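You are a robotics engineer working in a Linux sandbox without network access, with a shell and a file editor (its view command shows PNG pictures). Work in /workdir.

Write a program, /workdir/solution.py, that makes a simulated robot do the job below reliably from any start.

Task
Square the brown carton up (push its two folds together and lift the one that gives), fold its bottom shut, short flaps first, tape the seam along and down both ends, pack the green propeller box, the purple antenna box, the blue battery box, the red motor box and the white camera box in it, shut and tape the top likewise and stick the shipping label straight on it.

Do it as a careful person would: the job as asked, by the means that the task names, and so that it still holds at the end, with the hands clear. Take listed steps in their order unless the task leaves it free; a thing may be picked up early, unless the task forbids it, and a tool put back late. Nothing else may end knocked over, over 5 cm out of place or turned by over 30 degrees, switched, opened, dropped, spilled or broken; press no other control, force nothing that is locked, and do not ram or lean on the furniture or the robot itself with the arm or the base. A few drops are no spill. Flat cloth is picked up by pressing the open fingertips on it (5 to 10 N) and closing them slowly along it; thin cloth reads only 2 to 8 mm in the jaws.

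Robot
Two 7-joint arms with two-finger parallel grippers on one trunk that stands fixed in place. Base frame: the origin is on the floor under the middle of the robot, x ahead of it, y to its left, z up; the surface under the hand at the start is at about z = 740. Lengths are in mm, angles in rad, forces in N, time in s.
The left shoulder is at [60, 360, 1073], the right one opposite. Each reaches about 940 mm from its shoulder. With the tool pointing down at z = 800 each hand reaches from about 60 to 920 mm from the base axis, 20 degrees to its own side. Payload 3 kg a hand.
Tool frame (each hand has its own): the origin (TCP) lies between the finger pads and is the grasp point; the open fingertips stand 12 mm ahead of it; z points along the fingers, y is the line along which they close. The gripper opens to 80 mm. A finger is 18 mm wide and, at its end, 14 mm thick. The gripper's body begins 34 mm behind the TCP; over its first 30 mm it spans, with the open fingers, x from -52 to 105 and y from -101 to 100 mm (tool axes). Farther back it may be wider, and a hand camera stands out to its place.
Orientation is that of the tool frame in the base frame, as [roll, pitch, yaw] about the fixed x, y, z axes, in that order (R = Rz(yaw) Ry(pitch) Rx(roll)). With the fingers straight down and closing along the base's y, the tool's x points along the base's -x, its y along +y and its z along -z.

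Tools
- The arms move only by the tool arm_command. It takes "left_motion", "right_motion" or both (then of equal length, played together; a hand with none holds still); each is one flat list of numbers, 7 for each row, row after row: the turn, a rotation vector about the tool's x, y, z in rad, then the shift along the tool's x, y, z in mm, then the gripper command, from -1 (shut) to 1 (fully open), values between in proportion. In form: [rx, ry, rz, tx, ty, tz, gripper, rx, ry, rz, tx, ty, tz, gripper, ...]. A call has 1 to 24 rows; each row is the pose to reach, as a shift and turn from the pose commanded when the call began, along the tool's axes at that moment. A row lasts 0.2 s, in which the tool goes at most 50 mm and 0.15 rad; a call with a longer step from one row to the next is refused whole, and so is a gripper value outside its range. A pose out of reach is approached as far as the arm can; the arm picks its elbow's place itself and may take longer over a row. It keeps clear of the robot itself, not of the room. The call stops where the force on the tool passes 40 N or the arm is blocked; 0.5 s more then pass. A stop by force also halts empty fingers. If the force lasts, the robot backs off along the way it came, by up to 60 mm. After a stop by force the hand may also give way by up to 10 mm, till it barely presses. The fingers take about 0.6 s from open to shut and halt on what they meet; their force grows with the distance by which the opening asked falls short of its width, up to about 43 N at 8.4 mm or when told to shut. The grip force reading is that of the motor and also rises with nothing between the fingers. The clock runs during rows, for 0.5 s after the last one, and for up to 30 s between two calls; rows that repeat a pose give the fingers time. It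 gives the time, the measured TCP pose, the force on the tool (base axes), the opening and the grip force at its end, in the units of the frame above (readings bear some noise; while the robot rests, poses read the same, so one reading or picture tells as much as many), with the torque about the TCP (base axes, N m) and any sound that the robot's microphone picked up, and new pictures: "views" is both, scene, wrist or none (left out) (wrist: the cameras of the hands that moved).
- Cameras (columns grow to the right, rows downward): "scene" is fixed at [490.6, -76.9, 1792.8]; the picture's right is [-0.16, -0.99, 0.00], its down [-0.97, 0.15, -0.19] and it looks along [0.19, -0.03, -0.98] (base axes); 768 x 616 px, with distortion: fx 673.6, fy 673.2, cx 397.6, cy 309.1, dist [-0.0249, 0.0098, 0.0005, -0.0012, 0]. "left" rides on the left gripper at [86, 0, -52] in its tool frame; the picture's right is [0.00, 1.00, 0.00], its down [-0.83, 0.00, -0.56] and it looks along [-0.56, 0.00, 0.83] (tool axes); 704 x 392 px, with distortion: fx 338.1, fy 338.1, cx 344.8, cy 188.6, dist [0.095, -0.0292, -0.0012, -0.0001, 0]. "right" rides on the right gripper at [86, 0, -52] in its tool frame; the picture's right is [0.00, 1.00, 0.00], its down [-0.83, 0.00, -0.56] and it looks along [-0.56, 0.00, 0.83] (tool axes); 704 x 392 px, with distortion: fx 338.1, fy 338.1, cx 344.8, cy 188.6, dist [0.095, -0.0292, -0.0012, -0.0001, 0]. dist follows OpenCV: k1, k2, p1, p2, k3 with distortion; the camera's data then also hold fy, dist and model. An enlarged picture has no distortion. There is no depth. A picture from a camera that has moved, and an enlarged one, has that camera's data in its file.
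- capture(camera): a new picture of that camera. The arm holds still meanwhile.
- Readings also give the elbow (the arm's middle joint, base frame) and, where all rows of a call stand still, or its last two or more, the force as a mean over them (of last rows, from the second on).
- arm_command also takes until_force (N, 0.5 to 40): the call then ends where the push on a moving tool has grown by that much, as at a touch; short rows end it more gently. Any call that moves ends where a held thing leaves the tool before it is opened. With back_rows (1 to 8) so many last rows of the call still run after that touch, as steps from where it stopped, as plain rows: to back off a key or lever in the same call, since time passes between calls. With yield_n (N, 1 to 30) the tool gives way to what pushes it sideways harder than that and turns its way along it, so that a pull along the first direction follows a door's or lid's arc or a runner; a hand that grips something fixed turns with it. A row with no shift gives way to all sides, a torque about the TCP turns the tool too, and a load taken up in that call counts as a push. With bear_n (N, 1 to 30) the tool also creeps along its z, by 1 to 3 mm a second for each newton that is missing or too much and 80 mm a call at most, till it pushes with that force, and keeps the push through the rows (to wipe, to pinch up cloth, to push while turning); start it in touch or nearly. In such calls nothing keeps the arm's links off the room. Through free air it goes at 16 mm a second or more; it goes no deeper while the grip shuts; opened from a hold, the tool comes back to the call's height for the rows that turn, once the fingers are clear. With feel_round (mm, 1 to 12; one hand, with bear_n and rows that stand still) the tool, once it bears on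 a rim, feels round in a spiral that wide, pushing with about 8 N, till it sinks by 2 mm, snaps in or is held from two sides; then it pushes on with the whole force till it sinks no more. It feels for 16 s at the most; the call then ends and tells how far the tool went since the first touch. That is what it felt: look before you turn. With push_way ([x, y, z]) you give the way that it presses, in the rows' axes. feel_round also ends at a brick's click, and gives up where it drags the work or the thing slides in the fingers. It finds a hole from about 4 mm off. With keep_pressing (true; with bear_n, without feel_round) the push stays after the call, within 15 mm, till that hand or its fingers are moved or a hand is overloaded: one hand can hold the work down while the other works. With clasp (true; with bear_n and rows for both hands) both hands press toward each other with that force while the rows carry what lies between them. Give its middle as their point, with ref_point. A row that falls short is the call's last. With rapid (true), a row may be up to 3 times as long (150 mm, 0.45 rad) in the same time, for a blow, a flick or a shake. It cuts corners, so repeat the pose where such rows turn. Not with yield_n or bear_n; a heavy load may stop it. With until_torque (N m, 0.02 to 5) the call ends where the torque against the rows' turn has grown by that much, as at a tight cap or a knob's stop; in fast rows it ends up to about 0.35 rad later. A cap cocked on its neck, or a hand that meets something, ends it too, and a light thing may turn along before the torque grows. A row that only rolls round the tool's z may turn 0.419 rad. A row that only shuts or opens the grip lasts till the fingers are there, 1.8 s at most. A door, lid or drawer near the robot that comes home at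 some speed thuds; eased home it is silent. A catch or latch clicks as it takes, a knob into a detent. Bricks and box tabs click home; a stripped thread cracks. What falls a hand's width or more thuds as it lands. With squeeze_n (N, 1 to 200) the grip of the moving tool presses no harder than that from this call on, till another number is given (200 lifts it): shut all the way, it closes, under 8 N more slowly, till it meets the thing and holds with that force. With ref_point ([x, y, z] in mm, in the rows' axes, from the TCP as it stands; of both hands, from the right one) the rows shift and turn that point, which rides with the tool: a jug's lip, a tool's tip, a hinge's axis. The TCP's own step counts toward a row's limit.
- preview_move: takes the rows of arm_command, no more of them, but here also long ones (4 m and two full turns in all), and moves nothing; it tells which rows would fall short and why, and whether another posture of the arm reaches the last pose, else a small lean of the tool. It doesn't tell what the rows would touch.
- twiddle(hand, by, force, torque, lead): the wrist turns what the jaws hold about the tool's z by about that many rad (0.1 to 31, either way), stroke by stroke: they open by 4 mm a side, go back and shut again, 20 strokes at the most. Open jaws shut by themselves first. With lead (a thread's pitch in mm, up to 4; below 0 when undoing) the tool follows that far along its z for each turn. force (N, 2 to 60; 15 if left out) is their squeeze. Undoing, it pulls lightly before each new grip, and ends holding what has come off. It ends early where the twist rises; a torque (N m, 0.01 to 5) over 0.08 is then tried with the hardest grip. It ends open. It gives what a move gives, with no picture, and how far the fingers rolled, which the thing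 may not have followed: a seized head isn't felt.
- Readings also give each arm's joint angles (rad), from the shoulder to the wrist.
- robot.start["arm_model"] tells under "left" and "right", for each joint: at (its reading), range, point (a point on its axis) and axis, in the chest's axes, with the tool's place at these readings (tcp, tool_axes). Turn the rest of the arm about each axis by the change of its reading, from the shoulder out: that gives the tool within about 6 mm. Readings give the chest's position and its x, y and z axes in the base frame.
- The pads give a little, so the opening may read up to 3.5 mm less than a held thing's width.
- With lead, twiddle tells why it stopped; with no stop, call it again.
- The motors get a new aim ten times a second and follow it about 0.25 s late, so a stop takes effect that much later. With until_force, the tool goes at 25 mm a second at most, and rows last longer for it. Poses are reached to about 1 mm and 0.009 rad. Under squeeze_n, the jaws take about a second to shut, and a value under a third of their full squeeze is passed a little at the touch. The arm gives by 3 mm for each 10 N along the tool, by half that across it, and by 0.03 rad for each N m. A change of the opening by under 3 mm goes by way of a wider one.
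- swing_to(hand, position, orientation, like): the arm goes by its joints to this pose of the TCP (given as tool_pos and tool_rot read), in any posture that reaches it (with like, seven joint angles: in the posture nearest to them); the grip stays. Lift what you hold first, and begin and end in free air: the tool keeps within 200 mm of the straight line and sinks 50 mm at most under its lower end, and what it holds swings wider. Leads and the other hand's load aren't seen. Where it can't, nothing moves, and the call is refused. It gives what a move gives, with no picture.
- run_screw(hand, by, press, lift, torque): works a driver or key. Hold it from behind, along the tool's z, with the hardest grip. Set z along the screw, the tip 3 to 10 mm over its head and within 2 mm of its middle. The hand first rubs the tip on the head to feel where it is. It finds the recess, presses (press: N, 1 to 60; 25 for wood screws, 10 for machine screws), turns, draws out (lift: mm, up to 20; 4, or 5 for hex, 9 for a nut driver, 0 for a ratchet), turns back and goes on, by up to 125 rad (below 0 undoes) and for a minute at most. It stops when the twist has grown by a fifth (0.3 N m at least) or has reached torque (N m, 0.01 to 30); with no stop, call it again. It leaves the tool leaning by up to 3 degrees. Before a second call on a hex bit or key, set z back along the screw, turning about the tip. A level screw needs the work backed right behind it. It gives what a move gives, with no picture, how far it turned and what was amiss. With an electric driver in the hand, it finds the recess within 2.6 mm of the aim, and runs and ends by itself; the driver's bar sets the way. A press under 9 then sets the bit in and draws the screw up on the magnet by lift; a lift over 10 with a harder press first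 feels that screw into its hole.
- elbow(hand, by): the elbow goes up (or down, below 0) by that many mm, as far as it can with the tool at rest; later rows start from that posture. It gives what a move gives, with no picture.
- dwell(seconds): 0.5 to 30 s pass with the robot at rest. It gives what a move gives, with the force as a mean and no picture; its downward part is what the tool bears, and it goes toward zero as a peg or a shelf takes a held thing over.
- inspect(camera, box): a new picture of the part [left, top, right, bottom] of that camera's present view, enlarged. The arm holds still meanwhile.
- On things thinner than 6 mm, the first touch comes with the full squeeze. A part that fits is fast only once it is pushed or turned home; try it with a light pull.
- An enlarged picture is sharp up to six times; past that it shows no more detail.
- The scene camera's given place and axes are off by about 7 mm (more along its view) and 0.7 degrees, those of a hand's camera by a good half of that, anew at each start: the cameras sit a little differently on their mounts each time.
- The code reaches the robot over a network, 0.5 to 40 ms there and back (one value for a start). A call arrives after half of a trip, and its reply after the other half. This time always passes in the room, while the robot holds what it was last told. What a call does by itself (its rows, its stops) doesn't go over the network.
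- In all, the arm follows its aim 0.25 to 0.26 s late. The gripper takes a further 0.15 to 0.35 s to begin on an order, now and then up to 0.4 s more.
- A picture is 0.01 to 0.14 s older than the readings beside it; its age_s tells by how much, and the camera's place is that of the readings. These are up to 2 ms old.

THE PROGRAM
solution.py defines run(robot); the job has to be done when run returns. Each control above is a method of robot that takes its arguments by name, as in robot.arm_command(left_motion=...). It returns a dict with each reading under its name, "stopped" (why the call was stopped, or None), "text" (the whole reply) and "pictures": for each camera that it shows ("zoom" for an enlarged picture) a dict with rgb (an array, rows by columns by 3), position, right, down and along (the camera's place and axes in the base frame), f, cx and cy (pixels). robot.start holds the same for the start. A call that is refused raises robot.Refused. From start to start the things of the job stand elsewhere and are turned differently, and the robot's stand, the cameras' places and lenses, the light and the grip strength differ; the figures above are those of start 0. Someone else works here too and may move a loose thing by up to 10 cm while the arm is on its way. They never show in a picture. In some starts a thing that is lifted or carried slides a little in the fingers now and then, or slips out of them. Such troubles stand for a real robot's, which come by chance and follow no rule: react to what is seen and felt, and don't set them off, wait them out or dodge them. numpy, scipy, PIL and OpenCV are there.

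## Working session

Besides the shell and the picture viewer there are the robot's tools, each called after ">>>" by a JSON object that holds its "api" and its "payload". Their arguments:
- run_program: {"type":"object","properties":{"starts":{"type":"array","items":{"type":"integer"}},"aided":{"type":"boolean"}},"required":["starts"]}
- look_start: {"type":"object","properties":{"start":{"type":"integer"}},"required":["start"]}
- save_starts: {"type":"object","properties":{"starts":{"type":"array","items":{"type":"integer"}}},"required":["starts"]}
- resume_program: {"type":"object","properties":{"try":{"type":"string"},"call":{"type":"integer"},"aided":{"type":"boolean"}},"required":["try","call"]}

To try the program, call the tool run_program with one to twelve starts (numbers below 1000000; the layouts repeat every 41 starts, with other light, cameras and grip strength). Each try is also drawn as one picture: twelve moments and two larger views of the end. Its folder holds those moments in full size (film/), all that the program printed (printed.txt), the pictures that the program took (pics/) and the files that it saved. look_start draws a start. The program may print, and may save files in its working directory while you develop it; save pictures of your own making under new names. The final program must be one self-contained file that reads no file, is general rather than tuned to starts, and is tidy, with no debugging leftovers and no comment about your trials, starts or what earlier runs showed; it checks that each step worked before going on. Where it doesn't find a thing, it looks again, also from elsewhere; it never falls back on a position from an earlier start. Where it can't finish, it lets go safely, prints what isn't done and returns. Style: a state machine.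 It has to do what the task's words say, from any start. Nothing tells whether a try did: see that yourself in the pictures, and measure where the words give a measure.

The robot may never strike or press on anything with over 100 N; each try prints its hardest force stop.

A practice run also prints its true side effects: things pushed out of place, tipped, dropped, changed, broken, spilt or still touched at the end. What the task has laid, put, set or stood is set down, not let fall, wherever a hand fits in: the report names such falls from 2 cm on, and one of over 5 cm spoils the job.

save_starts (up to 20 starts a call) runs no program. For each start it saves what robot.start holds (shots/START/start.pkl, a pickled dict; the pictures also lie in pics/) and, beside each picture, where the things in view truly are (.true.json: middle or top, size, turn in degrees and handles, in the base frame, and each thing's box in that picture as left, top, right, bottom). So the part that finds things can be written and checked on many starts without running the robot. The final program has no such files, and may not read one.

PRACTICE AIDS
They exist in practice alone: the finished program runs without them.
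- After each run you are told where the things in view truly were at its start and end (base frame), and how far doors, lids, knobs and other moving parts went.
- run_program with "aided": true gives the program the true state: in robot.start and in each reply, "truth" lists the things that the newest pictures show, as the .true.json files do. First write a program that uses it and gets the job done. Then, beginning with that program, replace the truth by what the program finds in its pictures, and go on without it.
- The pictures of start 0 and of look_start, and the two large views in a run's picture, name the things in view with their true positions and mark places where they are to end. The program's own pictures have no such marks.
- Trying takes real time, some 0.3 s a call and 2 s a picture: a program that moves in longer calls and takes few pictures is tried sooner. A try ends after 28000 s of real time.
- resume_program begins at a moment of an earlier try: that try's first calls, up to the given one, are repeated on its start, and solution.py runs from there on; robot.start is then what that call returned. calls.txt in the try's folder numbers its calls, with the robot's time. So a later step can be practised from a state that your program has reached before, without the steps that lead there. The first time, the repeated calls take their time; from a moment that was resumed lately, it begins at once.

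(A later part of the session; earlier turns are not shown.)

View /workdir/dev/v.png

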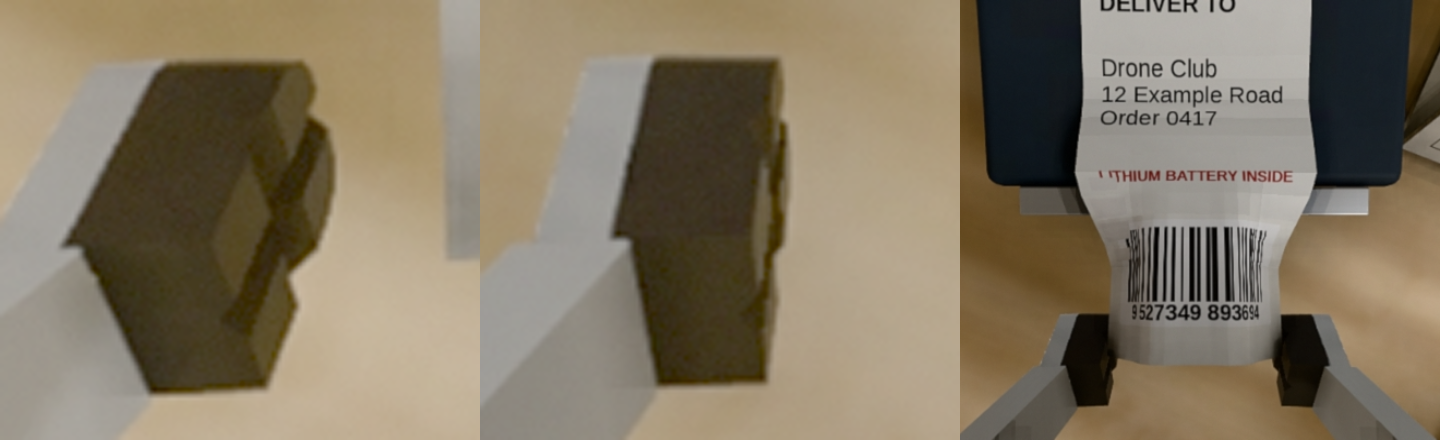

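```bash
cd /workdir; ls; ls dev runs; cat dev/base0.py
```

```text
dev
pics
runs
shots
solution.py
start0
dev:
base0.py
cam.py
e1.py
e10.py
e11.py
e12.py
e13.py
e14.py
e15.py
e16.py
e17.py
e18.py
e19.py
e2.py
e20.py
e3.py
e4.py
e5.py
e6.py
e7.py
e8.py
e9.py
k1.py
k2.py
k3.py
k4.py
k5.py
k6.py
k7.py
k8.py
kin.py
m0.png
m1.png
m2.png
m3.png
m4.png
mk.py
mont.py
pr.sh
tab.py
v.png
v2.png

runs:
002_start1
005_start0
006_start0
007_start21
008_start21
009_start21
010_start21
011_start21
012_start21
013_start21
014_start21
015_start21
016_start21
017_start21
018_start21
019_start21
020_start21
021_start21
022_start21
023_start21
024_start21
025_start21
026_start21
027_start21
028_start21
029_start21
030_start21
031_start21
032_start21
033_start21
034_start21
035_start21
036_start21
037_start21
038_start21
039_start21
import numpy as np, cv2, json, pickle, os, sys, time
from scipy.spatial.transform import Rotation as Rot, Slerp
np.set_printoptions(precision=2, suppress=True, linewidth=200)
def unit(v):
    v=np.asarray(v,float); return v/np.linalg.norm(v)
def frame(z,x):
    z=unit(z); x=np.asarray(x,float); x=unit(x-z*(x@z)); return np.column_stack([x,np.cross(z,x),z])
def rot(axis,deg): return Rot.from_rotvec(unit(axis)*np.radians(deg)).as_matrix()
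DOWN=np.diag([-1.,1,-1])
Z=np.array([0,0,1.]);X=np.array([1.,0,0]);Y=np.array([0,1.,0])
class Arms:
    def __init__(s,robot):
        s.r=robot; s.last=robot.start; s.grip={h:np.clip(robot.start[h+'_opening']/40-1,-1,1) for h in('left','right')}
        s.cmd={h:s.pose(h) for h in('left','right')}
    def pose(s,h):
        return np.array(s.last[h+'_tool_pos'],float),Rot.from_euler('xyz',s.last[h+'_tool_rot']).as_matrix()
    def force(s,h): return np.array(s.last[h+'_contact_force'])
    def path(s,h,pts,step=40,turn=.13):
        p,R=s.cmd[h]; g=s.grip[h]; out=[]
        for w in pts:
            q=p if w[0] is None else np.array(w[0],float); Q=R if w[1] is None else w[1]
            g2=g if len(w)<3 or w[2] is None else w[2]/40-1
            rv=Rot.from_matrix(R.T@Q).as_rotvec()
            n=max(1,int(np.ceil(max(np.linalg.norm(q-p)/step,np.linalg.norm(rv)/turn))))
            for i in range(1,n+1): out.append((p+(q-p)*i/n,R@Rot.from_rotvec(rv*i/n).as_matrix(),g2))
            p,R,g=q,Q,g2
        return out
    def play(s,rows,views='none',**kw):
        n=max(len(v) for v in rows.values())
        rows={h:v+[v[-1]]*(n-len(v)) for h,v in rows.items()}
        for a in range(0,n,24):
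            args={}
            for h,v in rows.items():
                p,R=s.cmd[h]; m=[]
                for q,Q,g in v[a:a+24]:
                    m+=list(Rot.from_matrix(R.T@Q).as_rotvec())+list(R.T@(q-p))+[g]
                args[h+'_motion']=[float(x) for x in m]
            if a+24>=n and views!='none': args['views']=views
            s.last=s.r.arm_command(**args,**kw)
            for h,v in rows.items():
                q,Q,g=v[a:a+24][-1]; s.grip[h]=g
                s.cmd[h]=(q,Q)
                e=np.linalg.norm(s.pose(h)[0]-q)
                if e>12 and not s.last['stopped']: print('SHORT',h,round(e),np.array(s.last[h+'_joint angles']),s.last['text'][:200].replace('\n',' '))
                if s.last['stopped'] or 'bear_n' in kw or 'yield_n' in kw: s.cmd[h]=s.pose(h)
            if s.last['stopped']: print('STOP',s.last['stopped'][:75]); break
        return s.last
    def go(s,h,*pts,step=40,turn=.13,keep=False,**kw):
        if not keep: s.cmd[h]=s.pose(h)
        return s.play({h:s.path(h,pts,step,turn)},**kw)
    def both(s,l,r,step=40,turn=.13,keep=False,**kw):
        if not keep: s.cmd={h:s.pose(h) for h in s.cmd}
        return s.play({'left':s.path('left',l,step,turn),'right':s.path('right',r,step,turn)},**kw)
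    def swing(s,h,p,R,like=None):
        kw={} if like is None else {'like':[float(x) for x in like]}
        s.last=s.r.swing_to(hand=h,position=[float(x) for x in p],orientation=[float(x) for x in Rot.from_matrix(R).as_euler('xyz')],**kw)
        s.cmd[h]=s.pose(h)
    def show(s,tag=''):
        for h in('left','right'):
            print(tag,h,np.array(s.last[h+'_tool_pos']),'err',s.pose(h)[0]-s.cmd[h][0],'F',s.force(h),'op',s.last[h+'_opening'],'q',np.array(s.last[h+'_joint angles']))
    def look(s,h,eye,target,upv):
        # camera at eye, looking at target
        al=unit(np.array(target,float)-eye); dn=np.array(upv,float); dn=unit(dn-al*(dn@al)); rt=np.cross(dn,al)
        C=np.column_stack([rt,dn,al]); Ct=np.column_stack([[0,1,0],unit([-.827,0,-.562]),unit([-.562,0,.827])])
        R=C@Ct.T; return np.array(eye,float)-R@np.array([86,0,-52.]),R
def things(rep):
    t=rep.get('truth'); 
    return t
def T(rep):
    return {t['name'].replace('brown carton','c'):t for t in rep.get('truth') or []}
def snap(robot,cam='scene',tag='',keys=()):
    r=robot.capture(camera=cam); t=T(r); s=''
    import hashlib; open('truth.jsonl','a').write(json.dumps([hashlib.md5(r['pictures'][cam]['rgb'].tobytes()).hexdigest(),r.get('truth')])+'\n')
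    for n,v in t.items():
        if 'now' in v: s+=' %s=%g'%(''.join(w[0] for w in n.split()[1:]),v['now'])
        elif n=='c' or 'tape' in n and 'gun' not in n or 'gun' in n and 'gun' in keys or 'label' in n and 'label' in keys: s+=' [%s %s y%g t%s]'%(n,v.get('centre'),v.get('yaw'),v.get('tilt'))
    print('SNAP',tag,s); return t
def tip(p,R,x=0,y=0,z=12):
    return np.array(p,float)-R@np.array([x,y,z],float),R
def Fs(A,tag="",hs=("left","right")):
    print(tag,'t=%.1f'%A.last['time'],' '.join('%s %s F%s T%s o%.1f'%(h[0].upper(),np.array(A.last[h+'_tool_pos']),A.force(h),np.array(A.last[h+'_torque']),A.last[h+'_opening']) for h in hs),A.last.get('sound',''))
RR=rot(Z,90)@DOWN; RL=rot(Z,-90)@DOWN
SG={'left':1,'right':-1}
def side(h,a,psi=0):
    return rot(Y,psi)@rot(X,-SG[h]*a)@(RR if h=='left' else RL)
def carry(A,c0,az0,c1,az1,half,psi0=0,psi1=0,lift=15,a=68):
    def P(h,c,gap,psi,az,op=60):
        W=rot(Z,az-90)
        return tip(c+W@Y*SG[h]*(half+gap),W@side(h,a,psi),9)+(op,)
    def to(seq,**kw): A.both([P('left',*q) for q in seq],[P('right',*q) for q in seq],**kw)
    to([(c0+[0,0,150],50,psi0,az0),(c0,30,psi0,az0)])
    to([(c0,20,psi0,az0)])
    to([(c0,-4,psi0,az0)],step=6,keep=True); Fs(A,'clasp')
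    up=np.array([0,0,lift])
    to([(c0+up+(c1-c0)*t,-4,psi0+(psi1-psi0)*t,az0+(az1-az0)*t) for t in np.linspace(0,1,14)]+[(c1+[0,0,8],-4,psi1,az1)],keep=True)
    to([(c1,-4,psi1,az1)],keep=True,step=4); Fs(A,'down')
    to([(c1,20,psi1,az1),(c1+[0,0,150],60,psi1,az1)],keep=True,step=20)
def gunpose(roller,d,m,grip=-50):
    m=np.radians(m); xg=-Z*np.cos(m)+d*np.sin(m); yg=-Z*np.sin(m)-d*np.cos(m); G=np.column_stack([xg,yg,np.cross(xg,yg)])
    return roller+G@[grip-142,-17.6+51,0], G@DOWN
def tapes(t):
    for n,v in t.items():
        if 'tape' in n: print('   ',{k:w for k,w in v.items() if k!='box'})
def ccentre(t):
    v=t['c inside']; return np.array([v['top'][0],v['top'][1],0.]),v['yaw']
def yawop(A,c0,c1,top,reach=76.8,lift=6):
    def P(c,a,z,op): W=rot(Z,a); return c+W@[-reach,0,0]+Z*z,W@RR,op
    z=top-13
    A.go('left',P(c0,0,z+80,50)); A.go('left',P(c0,0,z+35,50)); A.go('left',P(c0,0,z,50),step=15)
    A.go('left',*[P(c0,0,z,0)]*4,keep=True); Fs(A,'grip')
    A.go('left',*[P(c0+(c1-c0)*t,-90*t,z+lift,0) for t in np.linspace(0,1,19)],P(c1,-90,z,0),keep=True); Fs(A,'set'); snap(A.r)
    A.go('left',*[P(c1,-90,z,40)]*4,P(c1,-90,z+80,40),keep=True)
def longs(A,c,W,hz):
    def P(h,th,r,off=0,up=0,a=65):
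        s=SG[h]; t=np.radians(th)
        d=np.array([0,-s*np.sin(t),np.cos(t)]); n=np.array([0,s*np.cos(t),np.sin(t)])
        return tip(c+Z*(hz+up)+W@(Y*s*76.8+d*r+n*(1.8+off)),W@side(h,a),-9)+(6,)
    def to(seq,**kw):
        A.both([P('left',*q) for q in seq],[P('right',*q) for q in seq],**kw); Fs(A,str(seq[-1])); t=snap(A.r); return t
    to([(0,45,70,90),(0,45,30)])
    to([(0,45,15)])
    to([(t,45) for t in range(0,91,10)],keep=True,step=15)
    to([(70,45),(45,45),(30,45,15),(0,45,60,60)],keep=True)
def getgun(A,gc,yaw):
    G=rot(Z,yaw); g=np.array([*gc,769.])+G@[-50,-17.6,0]
    A.swing('right',g+[0,0,200],G@DOWN,like=[-.1,.2,0,2.2,0,.8,0])
    A.go('right',(g+[0,0,60],G@DOWN,60)); A.go('right',(g+[0,0,15],G@DOWN,60)); A.go('right',(g,G@DOWN,60))
    A.go('right',*[(g,G@DOWN,0)]*5,keep=True)
    A.go('right',(g+[0,0,280],G@DOWN),keep=True,step=30)

def centre(t):
    v=t['c']; W=rot(Z,v['yaw']); c=np.array(v['centre'],float); up=c[2]<830; c[2]=0
    c+=W@np.array([3.2,-76.8 if up else -76.8,0]) if up else W@np.array([3.2,-76.8,0])
    return c,rot(Z,(v['yaw']+90)%180-90)
def tape(A,c,W,top,held=False):
    d=-W@X; c=np.array([c[0],c[1],top]); L=108.6
    def H(z,op=80,s=80): return tip(c+d*s+Z*z,W@DOWN)+(op,)
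    st={'f0':np.array([0,0,-4.4])}
    def G(*seq,**kw):
        A.go('right',*[gunpose(c+d*a+Z*b,d,m) for a,b,m in seq+(seq[-1],)*3],**kw)
        p,R=A.pose('right'); r=p+R@[-192,-33.4,0]-c; F=A.force('right')-st['f0']
        print(np.round(seq[-1],1),'roller %.1f %.1f N %.1f up %.1f o %.1f'%(r@d,r[2],F@d,F[2],A.last['right_opening']),A.last.get('sound') or '')
        return F@d,F[2]
    if not held:
        G((-150,90,5))
        A.go('left',H(110));A.go('left',H(65)); A.go('left',H(8),H(-9),keep=True,step=8); Fs(A,'hold',['left']); snap(A.r)
    G((-140,30,2),(-136,-58,2)); G((-128,-58,2)); st['f0']=A.force('right')
    a=-128
    while a<-104:
        a+=3
        if G((a,-58,2),keep=True)[0]<-3: break
    G((a,-12,2),keep=True,step=6)
    ds=a+L+5; b=9
    G((a,0,2),(a+3,8,2),(-L+ds+7,b,2),keep=True,step=5)
    def bear(s,m,b,want,k):
        for i in range(5):
            f=G((s+ds,b,m),keep=True,step=12,turn=.06)[1]
            b-=np.clip((want-f)/k,-2.5,2.5)
            if f>want*.55: break
        return b
    for s in (-101,-70,-38,-5): b=bear(s,2,b,9,2.5)
    p,R=A.pose('left'); A.go('left',(p+[0,0,30],R),step=10)
    def H2(z,out=0): return tip(c+W@[10,55+out,z],W@side('left',65),-9)+(50,)
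    A.go('left',(p+W@[-20,120,60],R),H2(50,60),H2(20)); A.go('left',H2(10)); A.go('left',H2(-10),keep=True,step=5); Fs(A,'hold2',['left'])
    for s,m in ((25,-14),(50,-28),(76,-40),(102,-50)): b=bear(s,m,b,np.interp(m,[-50,0],[6,9]),2)
    G((L+ds+6,b+1,-50),(L+ds+18,b,-50),(L+ds+18,b-24,-50),keep=True,step=4)
    e=14
    while e>0:
        e-=2
        if G((L+ds+e,b-24,-50),keep=True,step=4)[0]>2.5: break
    for z in (-38,-52,-66):
        n,u=G((L+ds+e,b+z,-50),keep=True,step=6); e-=np.clip((4-n)/1.2,-2,2)
    for m in (-43,-36,-29): G((L+ds+e+2,b-66,m),keep=True,turn=.04)
    G((L+ds+35,b-66,-29),keep=True,step=6)
    A.go('left',H2(20),H2(80,60),keep=True); A.r.capture(camera='left')
    A.go('left',A.look('left',c+[-120,230,40],c+[-120,0,-20],-Z)); A.r.capture(camera='left')
    A.go('left',H2(120,160))
    G((L+45,-20,-26),(L+45,90,-10),keep=True)
def putgun(A,gc,yaw):
    G=rot(Z,yaw); g=np.array([*gc,769.])+G@[-50,-17.6,0]
    A.go('right',(g+[-60,60,340],None),(g+[0,0,280],G@DOWN),(g+[0,0,30],G@DOWN)); A.go('right',(g+[0,0,10],G@DOWN)); Fs(A,'gun',['right'])
    A.go('right',(g-[0,0,5],G@DOWN),keep=True,step=2,until_force=5); Fs(A,'gun down',['right'])
    A.go('right',*[(None,None,60)]*4,(g+[0,0,200],G@DOWN,60))
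def flippose(h,c,gap,W,psi,op=60):
    a=np.interp(abs(psi),[0,180],[68,122])
    return tip(c+W@Y*SG[h]*(78.6+gap+9*abs(np.cos(np.radians(a)))),W@side(h,a,psi))+(op,)
def flip(A,c0,W0,c1,W1,sg):
    c0=np.array([c0[0],c0[1],851.]); c1=np.array([c1[0],c1[1],808.])
    def to(seq,**kw): A.both([flippose('left',*q) for q in seq],[flippose('right',*q) for q in seq],**kw)
    for h in ('left','right'): A.swing(h,*flippose(h,c0+Z*150,70,W0,sg*180)[:2],like=LIKE[h])
    to([(c0+Z*60,40,W0,sg*180),(c0,30,W0,sg*180)]); to([(c0,18,W0,sg*180)]); A.show()
    to([(c0,-4,W0,sg*180)],step=6,keep=True); Fs(A,'clasp')
    sl=Slerp([0,1],Rot.from_matrix([W0,W1])); u0=np.r_[c0[:2],925]; u1=np.r_[c1[:2],925]
    to([(u0,-4,W0,sg*180)]+[(u0+(u1-u0)*t,-4,sl(t).as_matrix(),sg*180*(1-t)) for t in np.linspace(0,1,12)[1:]],keep=True,step=25); Fs(A,'air'); snap(A.r)
    to([(c1+Z*10,-4,W1,0)],keep=True,step=25); to([(c1,-4,W1,0)],keep=True,step=4); Fs(A,'down')
    to([(c1,20,W1,0),(c1+Z*200,50,W1,0)],keep=True,step=20)
def flappose(h,c,W,hz,th,r,a,inner,off=0,op=6):
    s=SG[h]; t=np.radians(th); e=np.array([0,s*np.sin(t),np.cos(t)]); n=np.array([0,s*np.cos(t),-np.sin(t)])*(-1 if inner else 1)
    R=side(h,a)
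    return tip(np.array([c[0],c[1],hz])+W@(Y*s*76.8+e*r+n*(1.8+9*abs(R[:,0]@n)+off)),W@R)+(op,)
def openlongs(A,c,W,far=150):
    def to(seq,**kw):
        A.both([flappose('left',c,W,844,*q) for q in seq],[flappose('right',c,W,844,*q) for q in seq],**kw); Fs(A,str(seq[-1][:2])); return snap(A.r)
    to([(0,150,45,1,20,40),(0,100,45,1,20,40)]); to([(0,68,45,1,20,40)])
    to([(t,np.interp(t,[0,45,90],[68,62,54]),45,1,0,40) for t in range(0,91,10)],keep=True,step=15)
    to([(t,54,45,1,0,40) for t in range(100,far+1,10)],keep=True,step=15)
    to([(t,54,45,1,0,40) for t in range(far,50,-15)]+[(40,150,45,1,0,40)],keep=True)
LIKE={'left':[.21,.6,.51,1.83,1.64,.43,-2.43],'right':[-.17,.5,.03,1.98,1.01,1.25,-2.53]}
BOX={'green':(36,104,24),'purple':(28,88,26),'blue':(38,72,32),'red':(44,44,34),'white':(40,40,32)}
def packone(A,name,xy,yaw,c,W,px,py,e,beta):
    w,l,h=BOX[name]
    n=4 if w==l else 2
    az=min(((yaw+90+k*360/n+180)%360-180 for k in range(n)),key=abs)
    B=rot(Z,az); R=B@rot(Y,beta)@DOWN
    g=np.array([*xy,740+h])+B@[e,0,0]-Z*0
    g=g-Z*(11 if beta==0 else 12)-R[:,2]*12
    A.go('left',(np.r_[g[:2],1000],R,w+30),(g-R[:,2]*45,R,w+30)); A.go('left',(g-R[:,2]*20,R)); A.go('left',(g,R),step=10)
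    A.go('left',*[(g,R,0)]*4,keep=True,squeeze_n=25)
    up=c+W@[px,py,1000]
    A.go('left',(np.r_[g[:2],1000],R),(up,W@DOWN),keep=True); A.go('left',(up,W@DOWN),(up,None),(up,None),(up,None)); Fs(A,name,['left'])
    A.go('left',(c+W@[px,py,900],W@DOWN),(c+W@[px,py,850],W@DOWN),step=25)
    A.go('left',(c+W@[px,py,811],W@DOWN),keep=True,step=5,until_force=5); Fs(A,'low',['left']); t=T(A.r.capture(camera='left')); print('   ',[(v['centre'],v.get('tilt')) for k,v in t.items() if name in k])
    A.go('left',*[(None,None,w+8)]*4); p,R=A.pose('left'); A.go('left',(p+Z*150,R),step=25); print(A.last.get('sound'))
    t=snap(A.r,'left'); print('   ',[(k[:4],v['centre'],v.get('tilt')) for k,v in t.items() if ' box' in k])
def topshorts(A,c,W,hz=840,a=22):
    def P(h,i,z,roll=15):
        s=-SG[h]; R=rot(Y,roll*s)@side(h,a); y=40*np.sign(R[0,1])*-s
        return tip(np.r_[c[:2],hz]+W@np.array([s*(106.8-i),0,z]),W@R,-9,y)+(80,)
    def to(seq,**kw):
        A.both([P('left',*q) for q in seq],[P('right',*q) for q in seq],**kw); Fs(A,str(seq[-1])); return snap(A.r)
    to([(-60,140),(-35,45)]); A.show()
    to([(-25,45),(0,42),(20,32),(29,15),(29,0)],keep=True,step=12)
    to([(29,-12),(22,-26,10)],keep=True,step=8)
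    to([(14,-27,6),(7,-27,3)],keep=True,step=5)
    to([(20,-25,10),(29,-10),(29,20),(20,100),(-60,140)],keep=True,step=15)
def raiselongs(A,c,W,hz=844):
    def to(seq,**kw):
        A.both([flappose('left',c,W,hz,*q) for q in seq],[flappose('right',c,W,hz,*q) for q in seq],**kw); Fs(A,str(seq[-1][:2])); return snap(A.r)
    to([(50,170,65,0),(100,105,65,0)]); to([(108,60,65,0)],step=15)
    to([(t,58,65,0) for t in range(100,39,-10)],keep=True,step=15)
    to([(t,np.interp(t,[-50,40],[45,58]),65,0) for t in range(30,-91,-10)],keep=True,step=15)
    to([(-70,45,65,0),(-45,45,65,0),(-20,45,65,0),(20,60,65,0),(45,130,65,0)],keep=True)

def shift(A,c0,W0,c1,W1):
    c0=np.r_[c0[:2],808.]; c1=np.r_[c1[:2],808.]
    def to(seq,**kw): A.both([flippose('left',*q) for q in seq],[flippose('right',*q) for q in seq],**kw)
    to([(c0+Z*60,45,W0,0),(c0,30,W0,0)]); to([(c0,18,W0,0)])
    to([(c0,-5,W0,0)],step=6,keep=True); Fs(A,'clasp')
    to([(c0+Z*8,-5,W0,0),(c1+Z*8,-5,W1,0)],keep=True,step=25); Fs(A,'air'); to([(c1,-5,W1,0)],keep=True,step=4); Fs(A,'down')
    to([(c1,20,W1,0),(c1+Z*200,50,W1,0)],keep=True,step=20)

def shift(A,c0,W0,c1,W1):
    c0=np.r_[c0[:2],808.]; c1=np.r_[c1[:2],808.]
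    def to(seq,**kw): A.both([flippose('left',*q) for q in seq],[flippose('right',*q) for q in seq],**kw)
    to([(c0+Z*60,45,W0,0),(c0,30,W0,0)]); to([(c0,18,W0,0)])
    to([(c0,-5,W0,0)],step=6,keep=True); Fs(A,'clasp')
    to([(c0+Z*8,-5,W0,0),(c1+Z*8,-5,W1,0)],keep=True,step=25); Fs(A,'air'); to([(c1,-5,W1,0)],keep=True,step=4); Fs(A,'down')
    to([(c1,20,W1,0),(c1+Z*200,50,W1,0)],keep=True,step=20)
def hand(az,beta=0): return rot(Z,az)@rot(Y,beta)@DOWN
def azof(R): return np.degrees(np.arctan2(R[1,1],R[0,1]))-90
def turnto(A,p,az,beta=0,op=None):
    a0=(azof(A.pose('left')[1])+260)%360-260; p0=A.pose('left')[0]
    A.go('left',*[(p0+(np.array(p)-p0)*t,hand(a0+(az-a0)*t,beta*t),op) for t in (.25,.5,.75,1)],step=48,turn=.145)
def stage(A,name,xy,az,xy1,az1):
    w,l,h=BOX[name]; z=740+h-4
    turnto(A,[*xy,940],az,0,w+30); snap(A.r,'left'); A.go('left',([*xy,z+40],hand(az))); A.go('left',([*xy,z],hand(az)),step=20); A.go('left',*[(None,None,0)]*4,keep=True,squeeze_n=20)
    A.go('left',([*xy,850],hand(az))); turnto(A,[*xy1,850],az1); A.go('left',([*xy1,z+12],hand(az1))); A.go('left',([*xy1,z+1],hand(az1)),step=6)
    A.go('left',*[(None,None,w+20)]*4,([*xy1,900],None))
def pack2(A,name,xy,az,px,py,paz,beta,over=13,e=0):
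    w,l,h=BOX[name]; B=rot(Z,az); R=hand(az,beta)
    if beta: g=np.array([*xy,740+h])+B@[l/2,0,0]-R@[-4,0,12-over]
    else: g=np.array([*xy,740+h+12-over])+B@[e,0,0]
    turnto(A,np.r_[(g-R[:,2]*120)[:2],960],az,beta,w+24); snap(A.r,'left')
    A.go('left',(g-R[:,2]*70,R)); snap(A.r,'left');  A.go('left',(g-R[:,2]*25,R)); A.go('left',(g,R),step=10)
    A.go('left',*[(g,R,0)]*5,keep=True,squeeze_n=25); snap(A.r,'left')
    A.go('left',(np.r_[g[:2],1000],R),keep=True); c,W=centre(snap(A.r)); a=azof(W@DOWN)+paz; R=hand(a)
    turnto(A,c+W@[px,py,1000],a); snap(A.r,'left'); Fs(A,name,['left'])
    A.go('left',(c+W@[px,py,930],R),step=25); snap(A.r,'left'); A.go('left',(c+W@[px,py,850],R),step=25)
    A.go('left',(c+W@[px,py,812],R),keep=True,step=5,until_force=4); Fs(A,'low',['left']); t=T(A.r.capture(camera='left')); print('   ',[(v['centre'],v.get('tilt')) for k,v in t.items() if name in k])
    A.go('left',*[(None,None,w+5)]*4); p,R=A.pose('left'); A.go('left',(p+Z*170,R),step=25); print(A.last.get('sound'))
    t=snap(A.r,'left'); print('   ',[(k[:4],(W.T@(v['centre']-c)).round().tolist(),v.get('tilt')) for k,v in t.items() if name in k])
```

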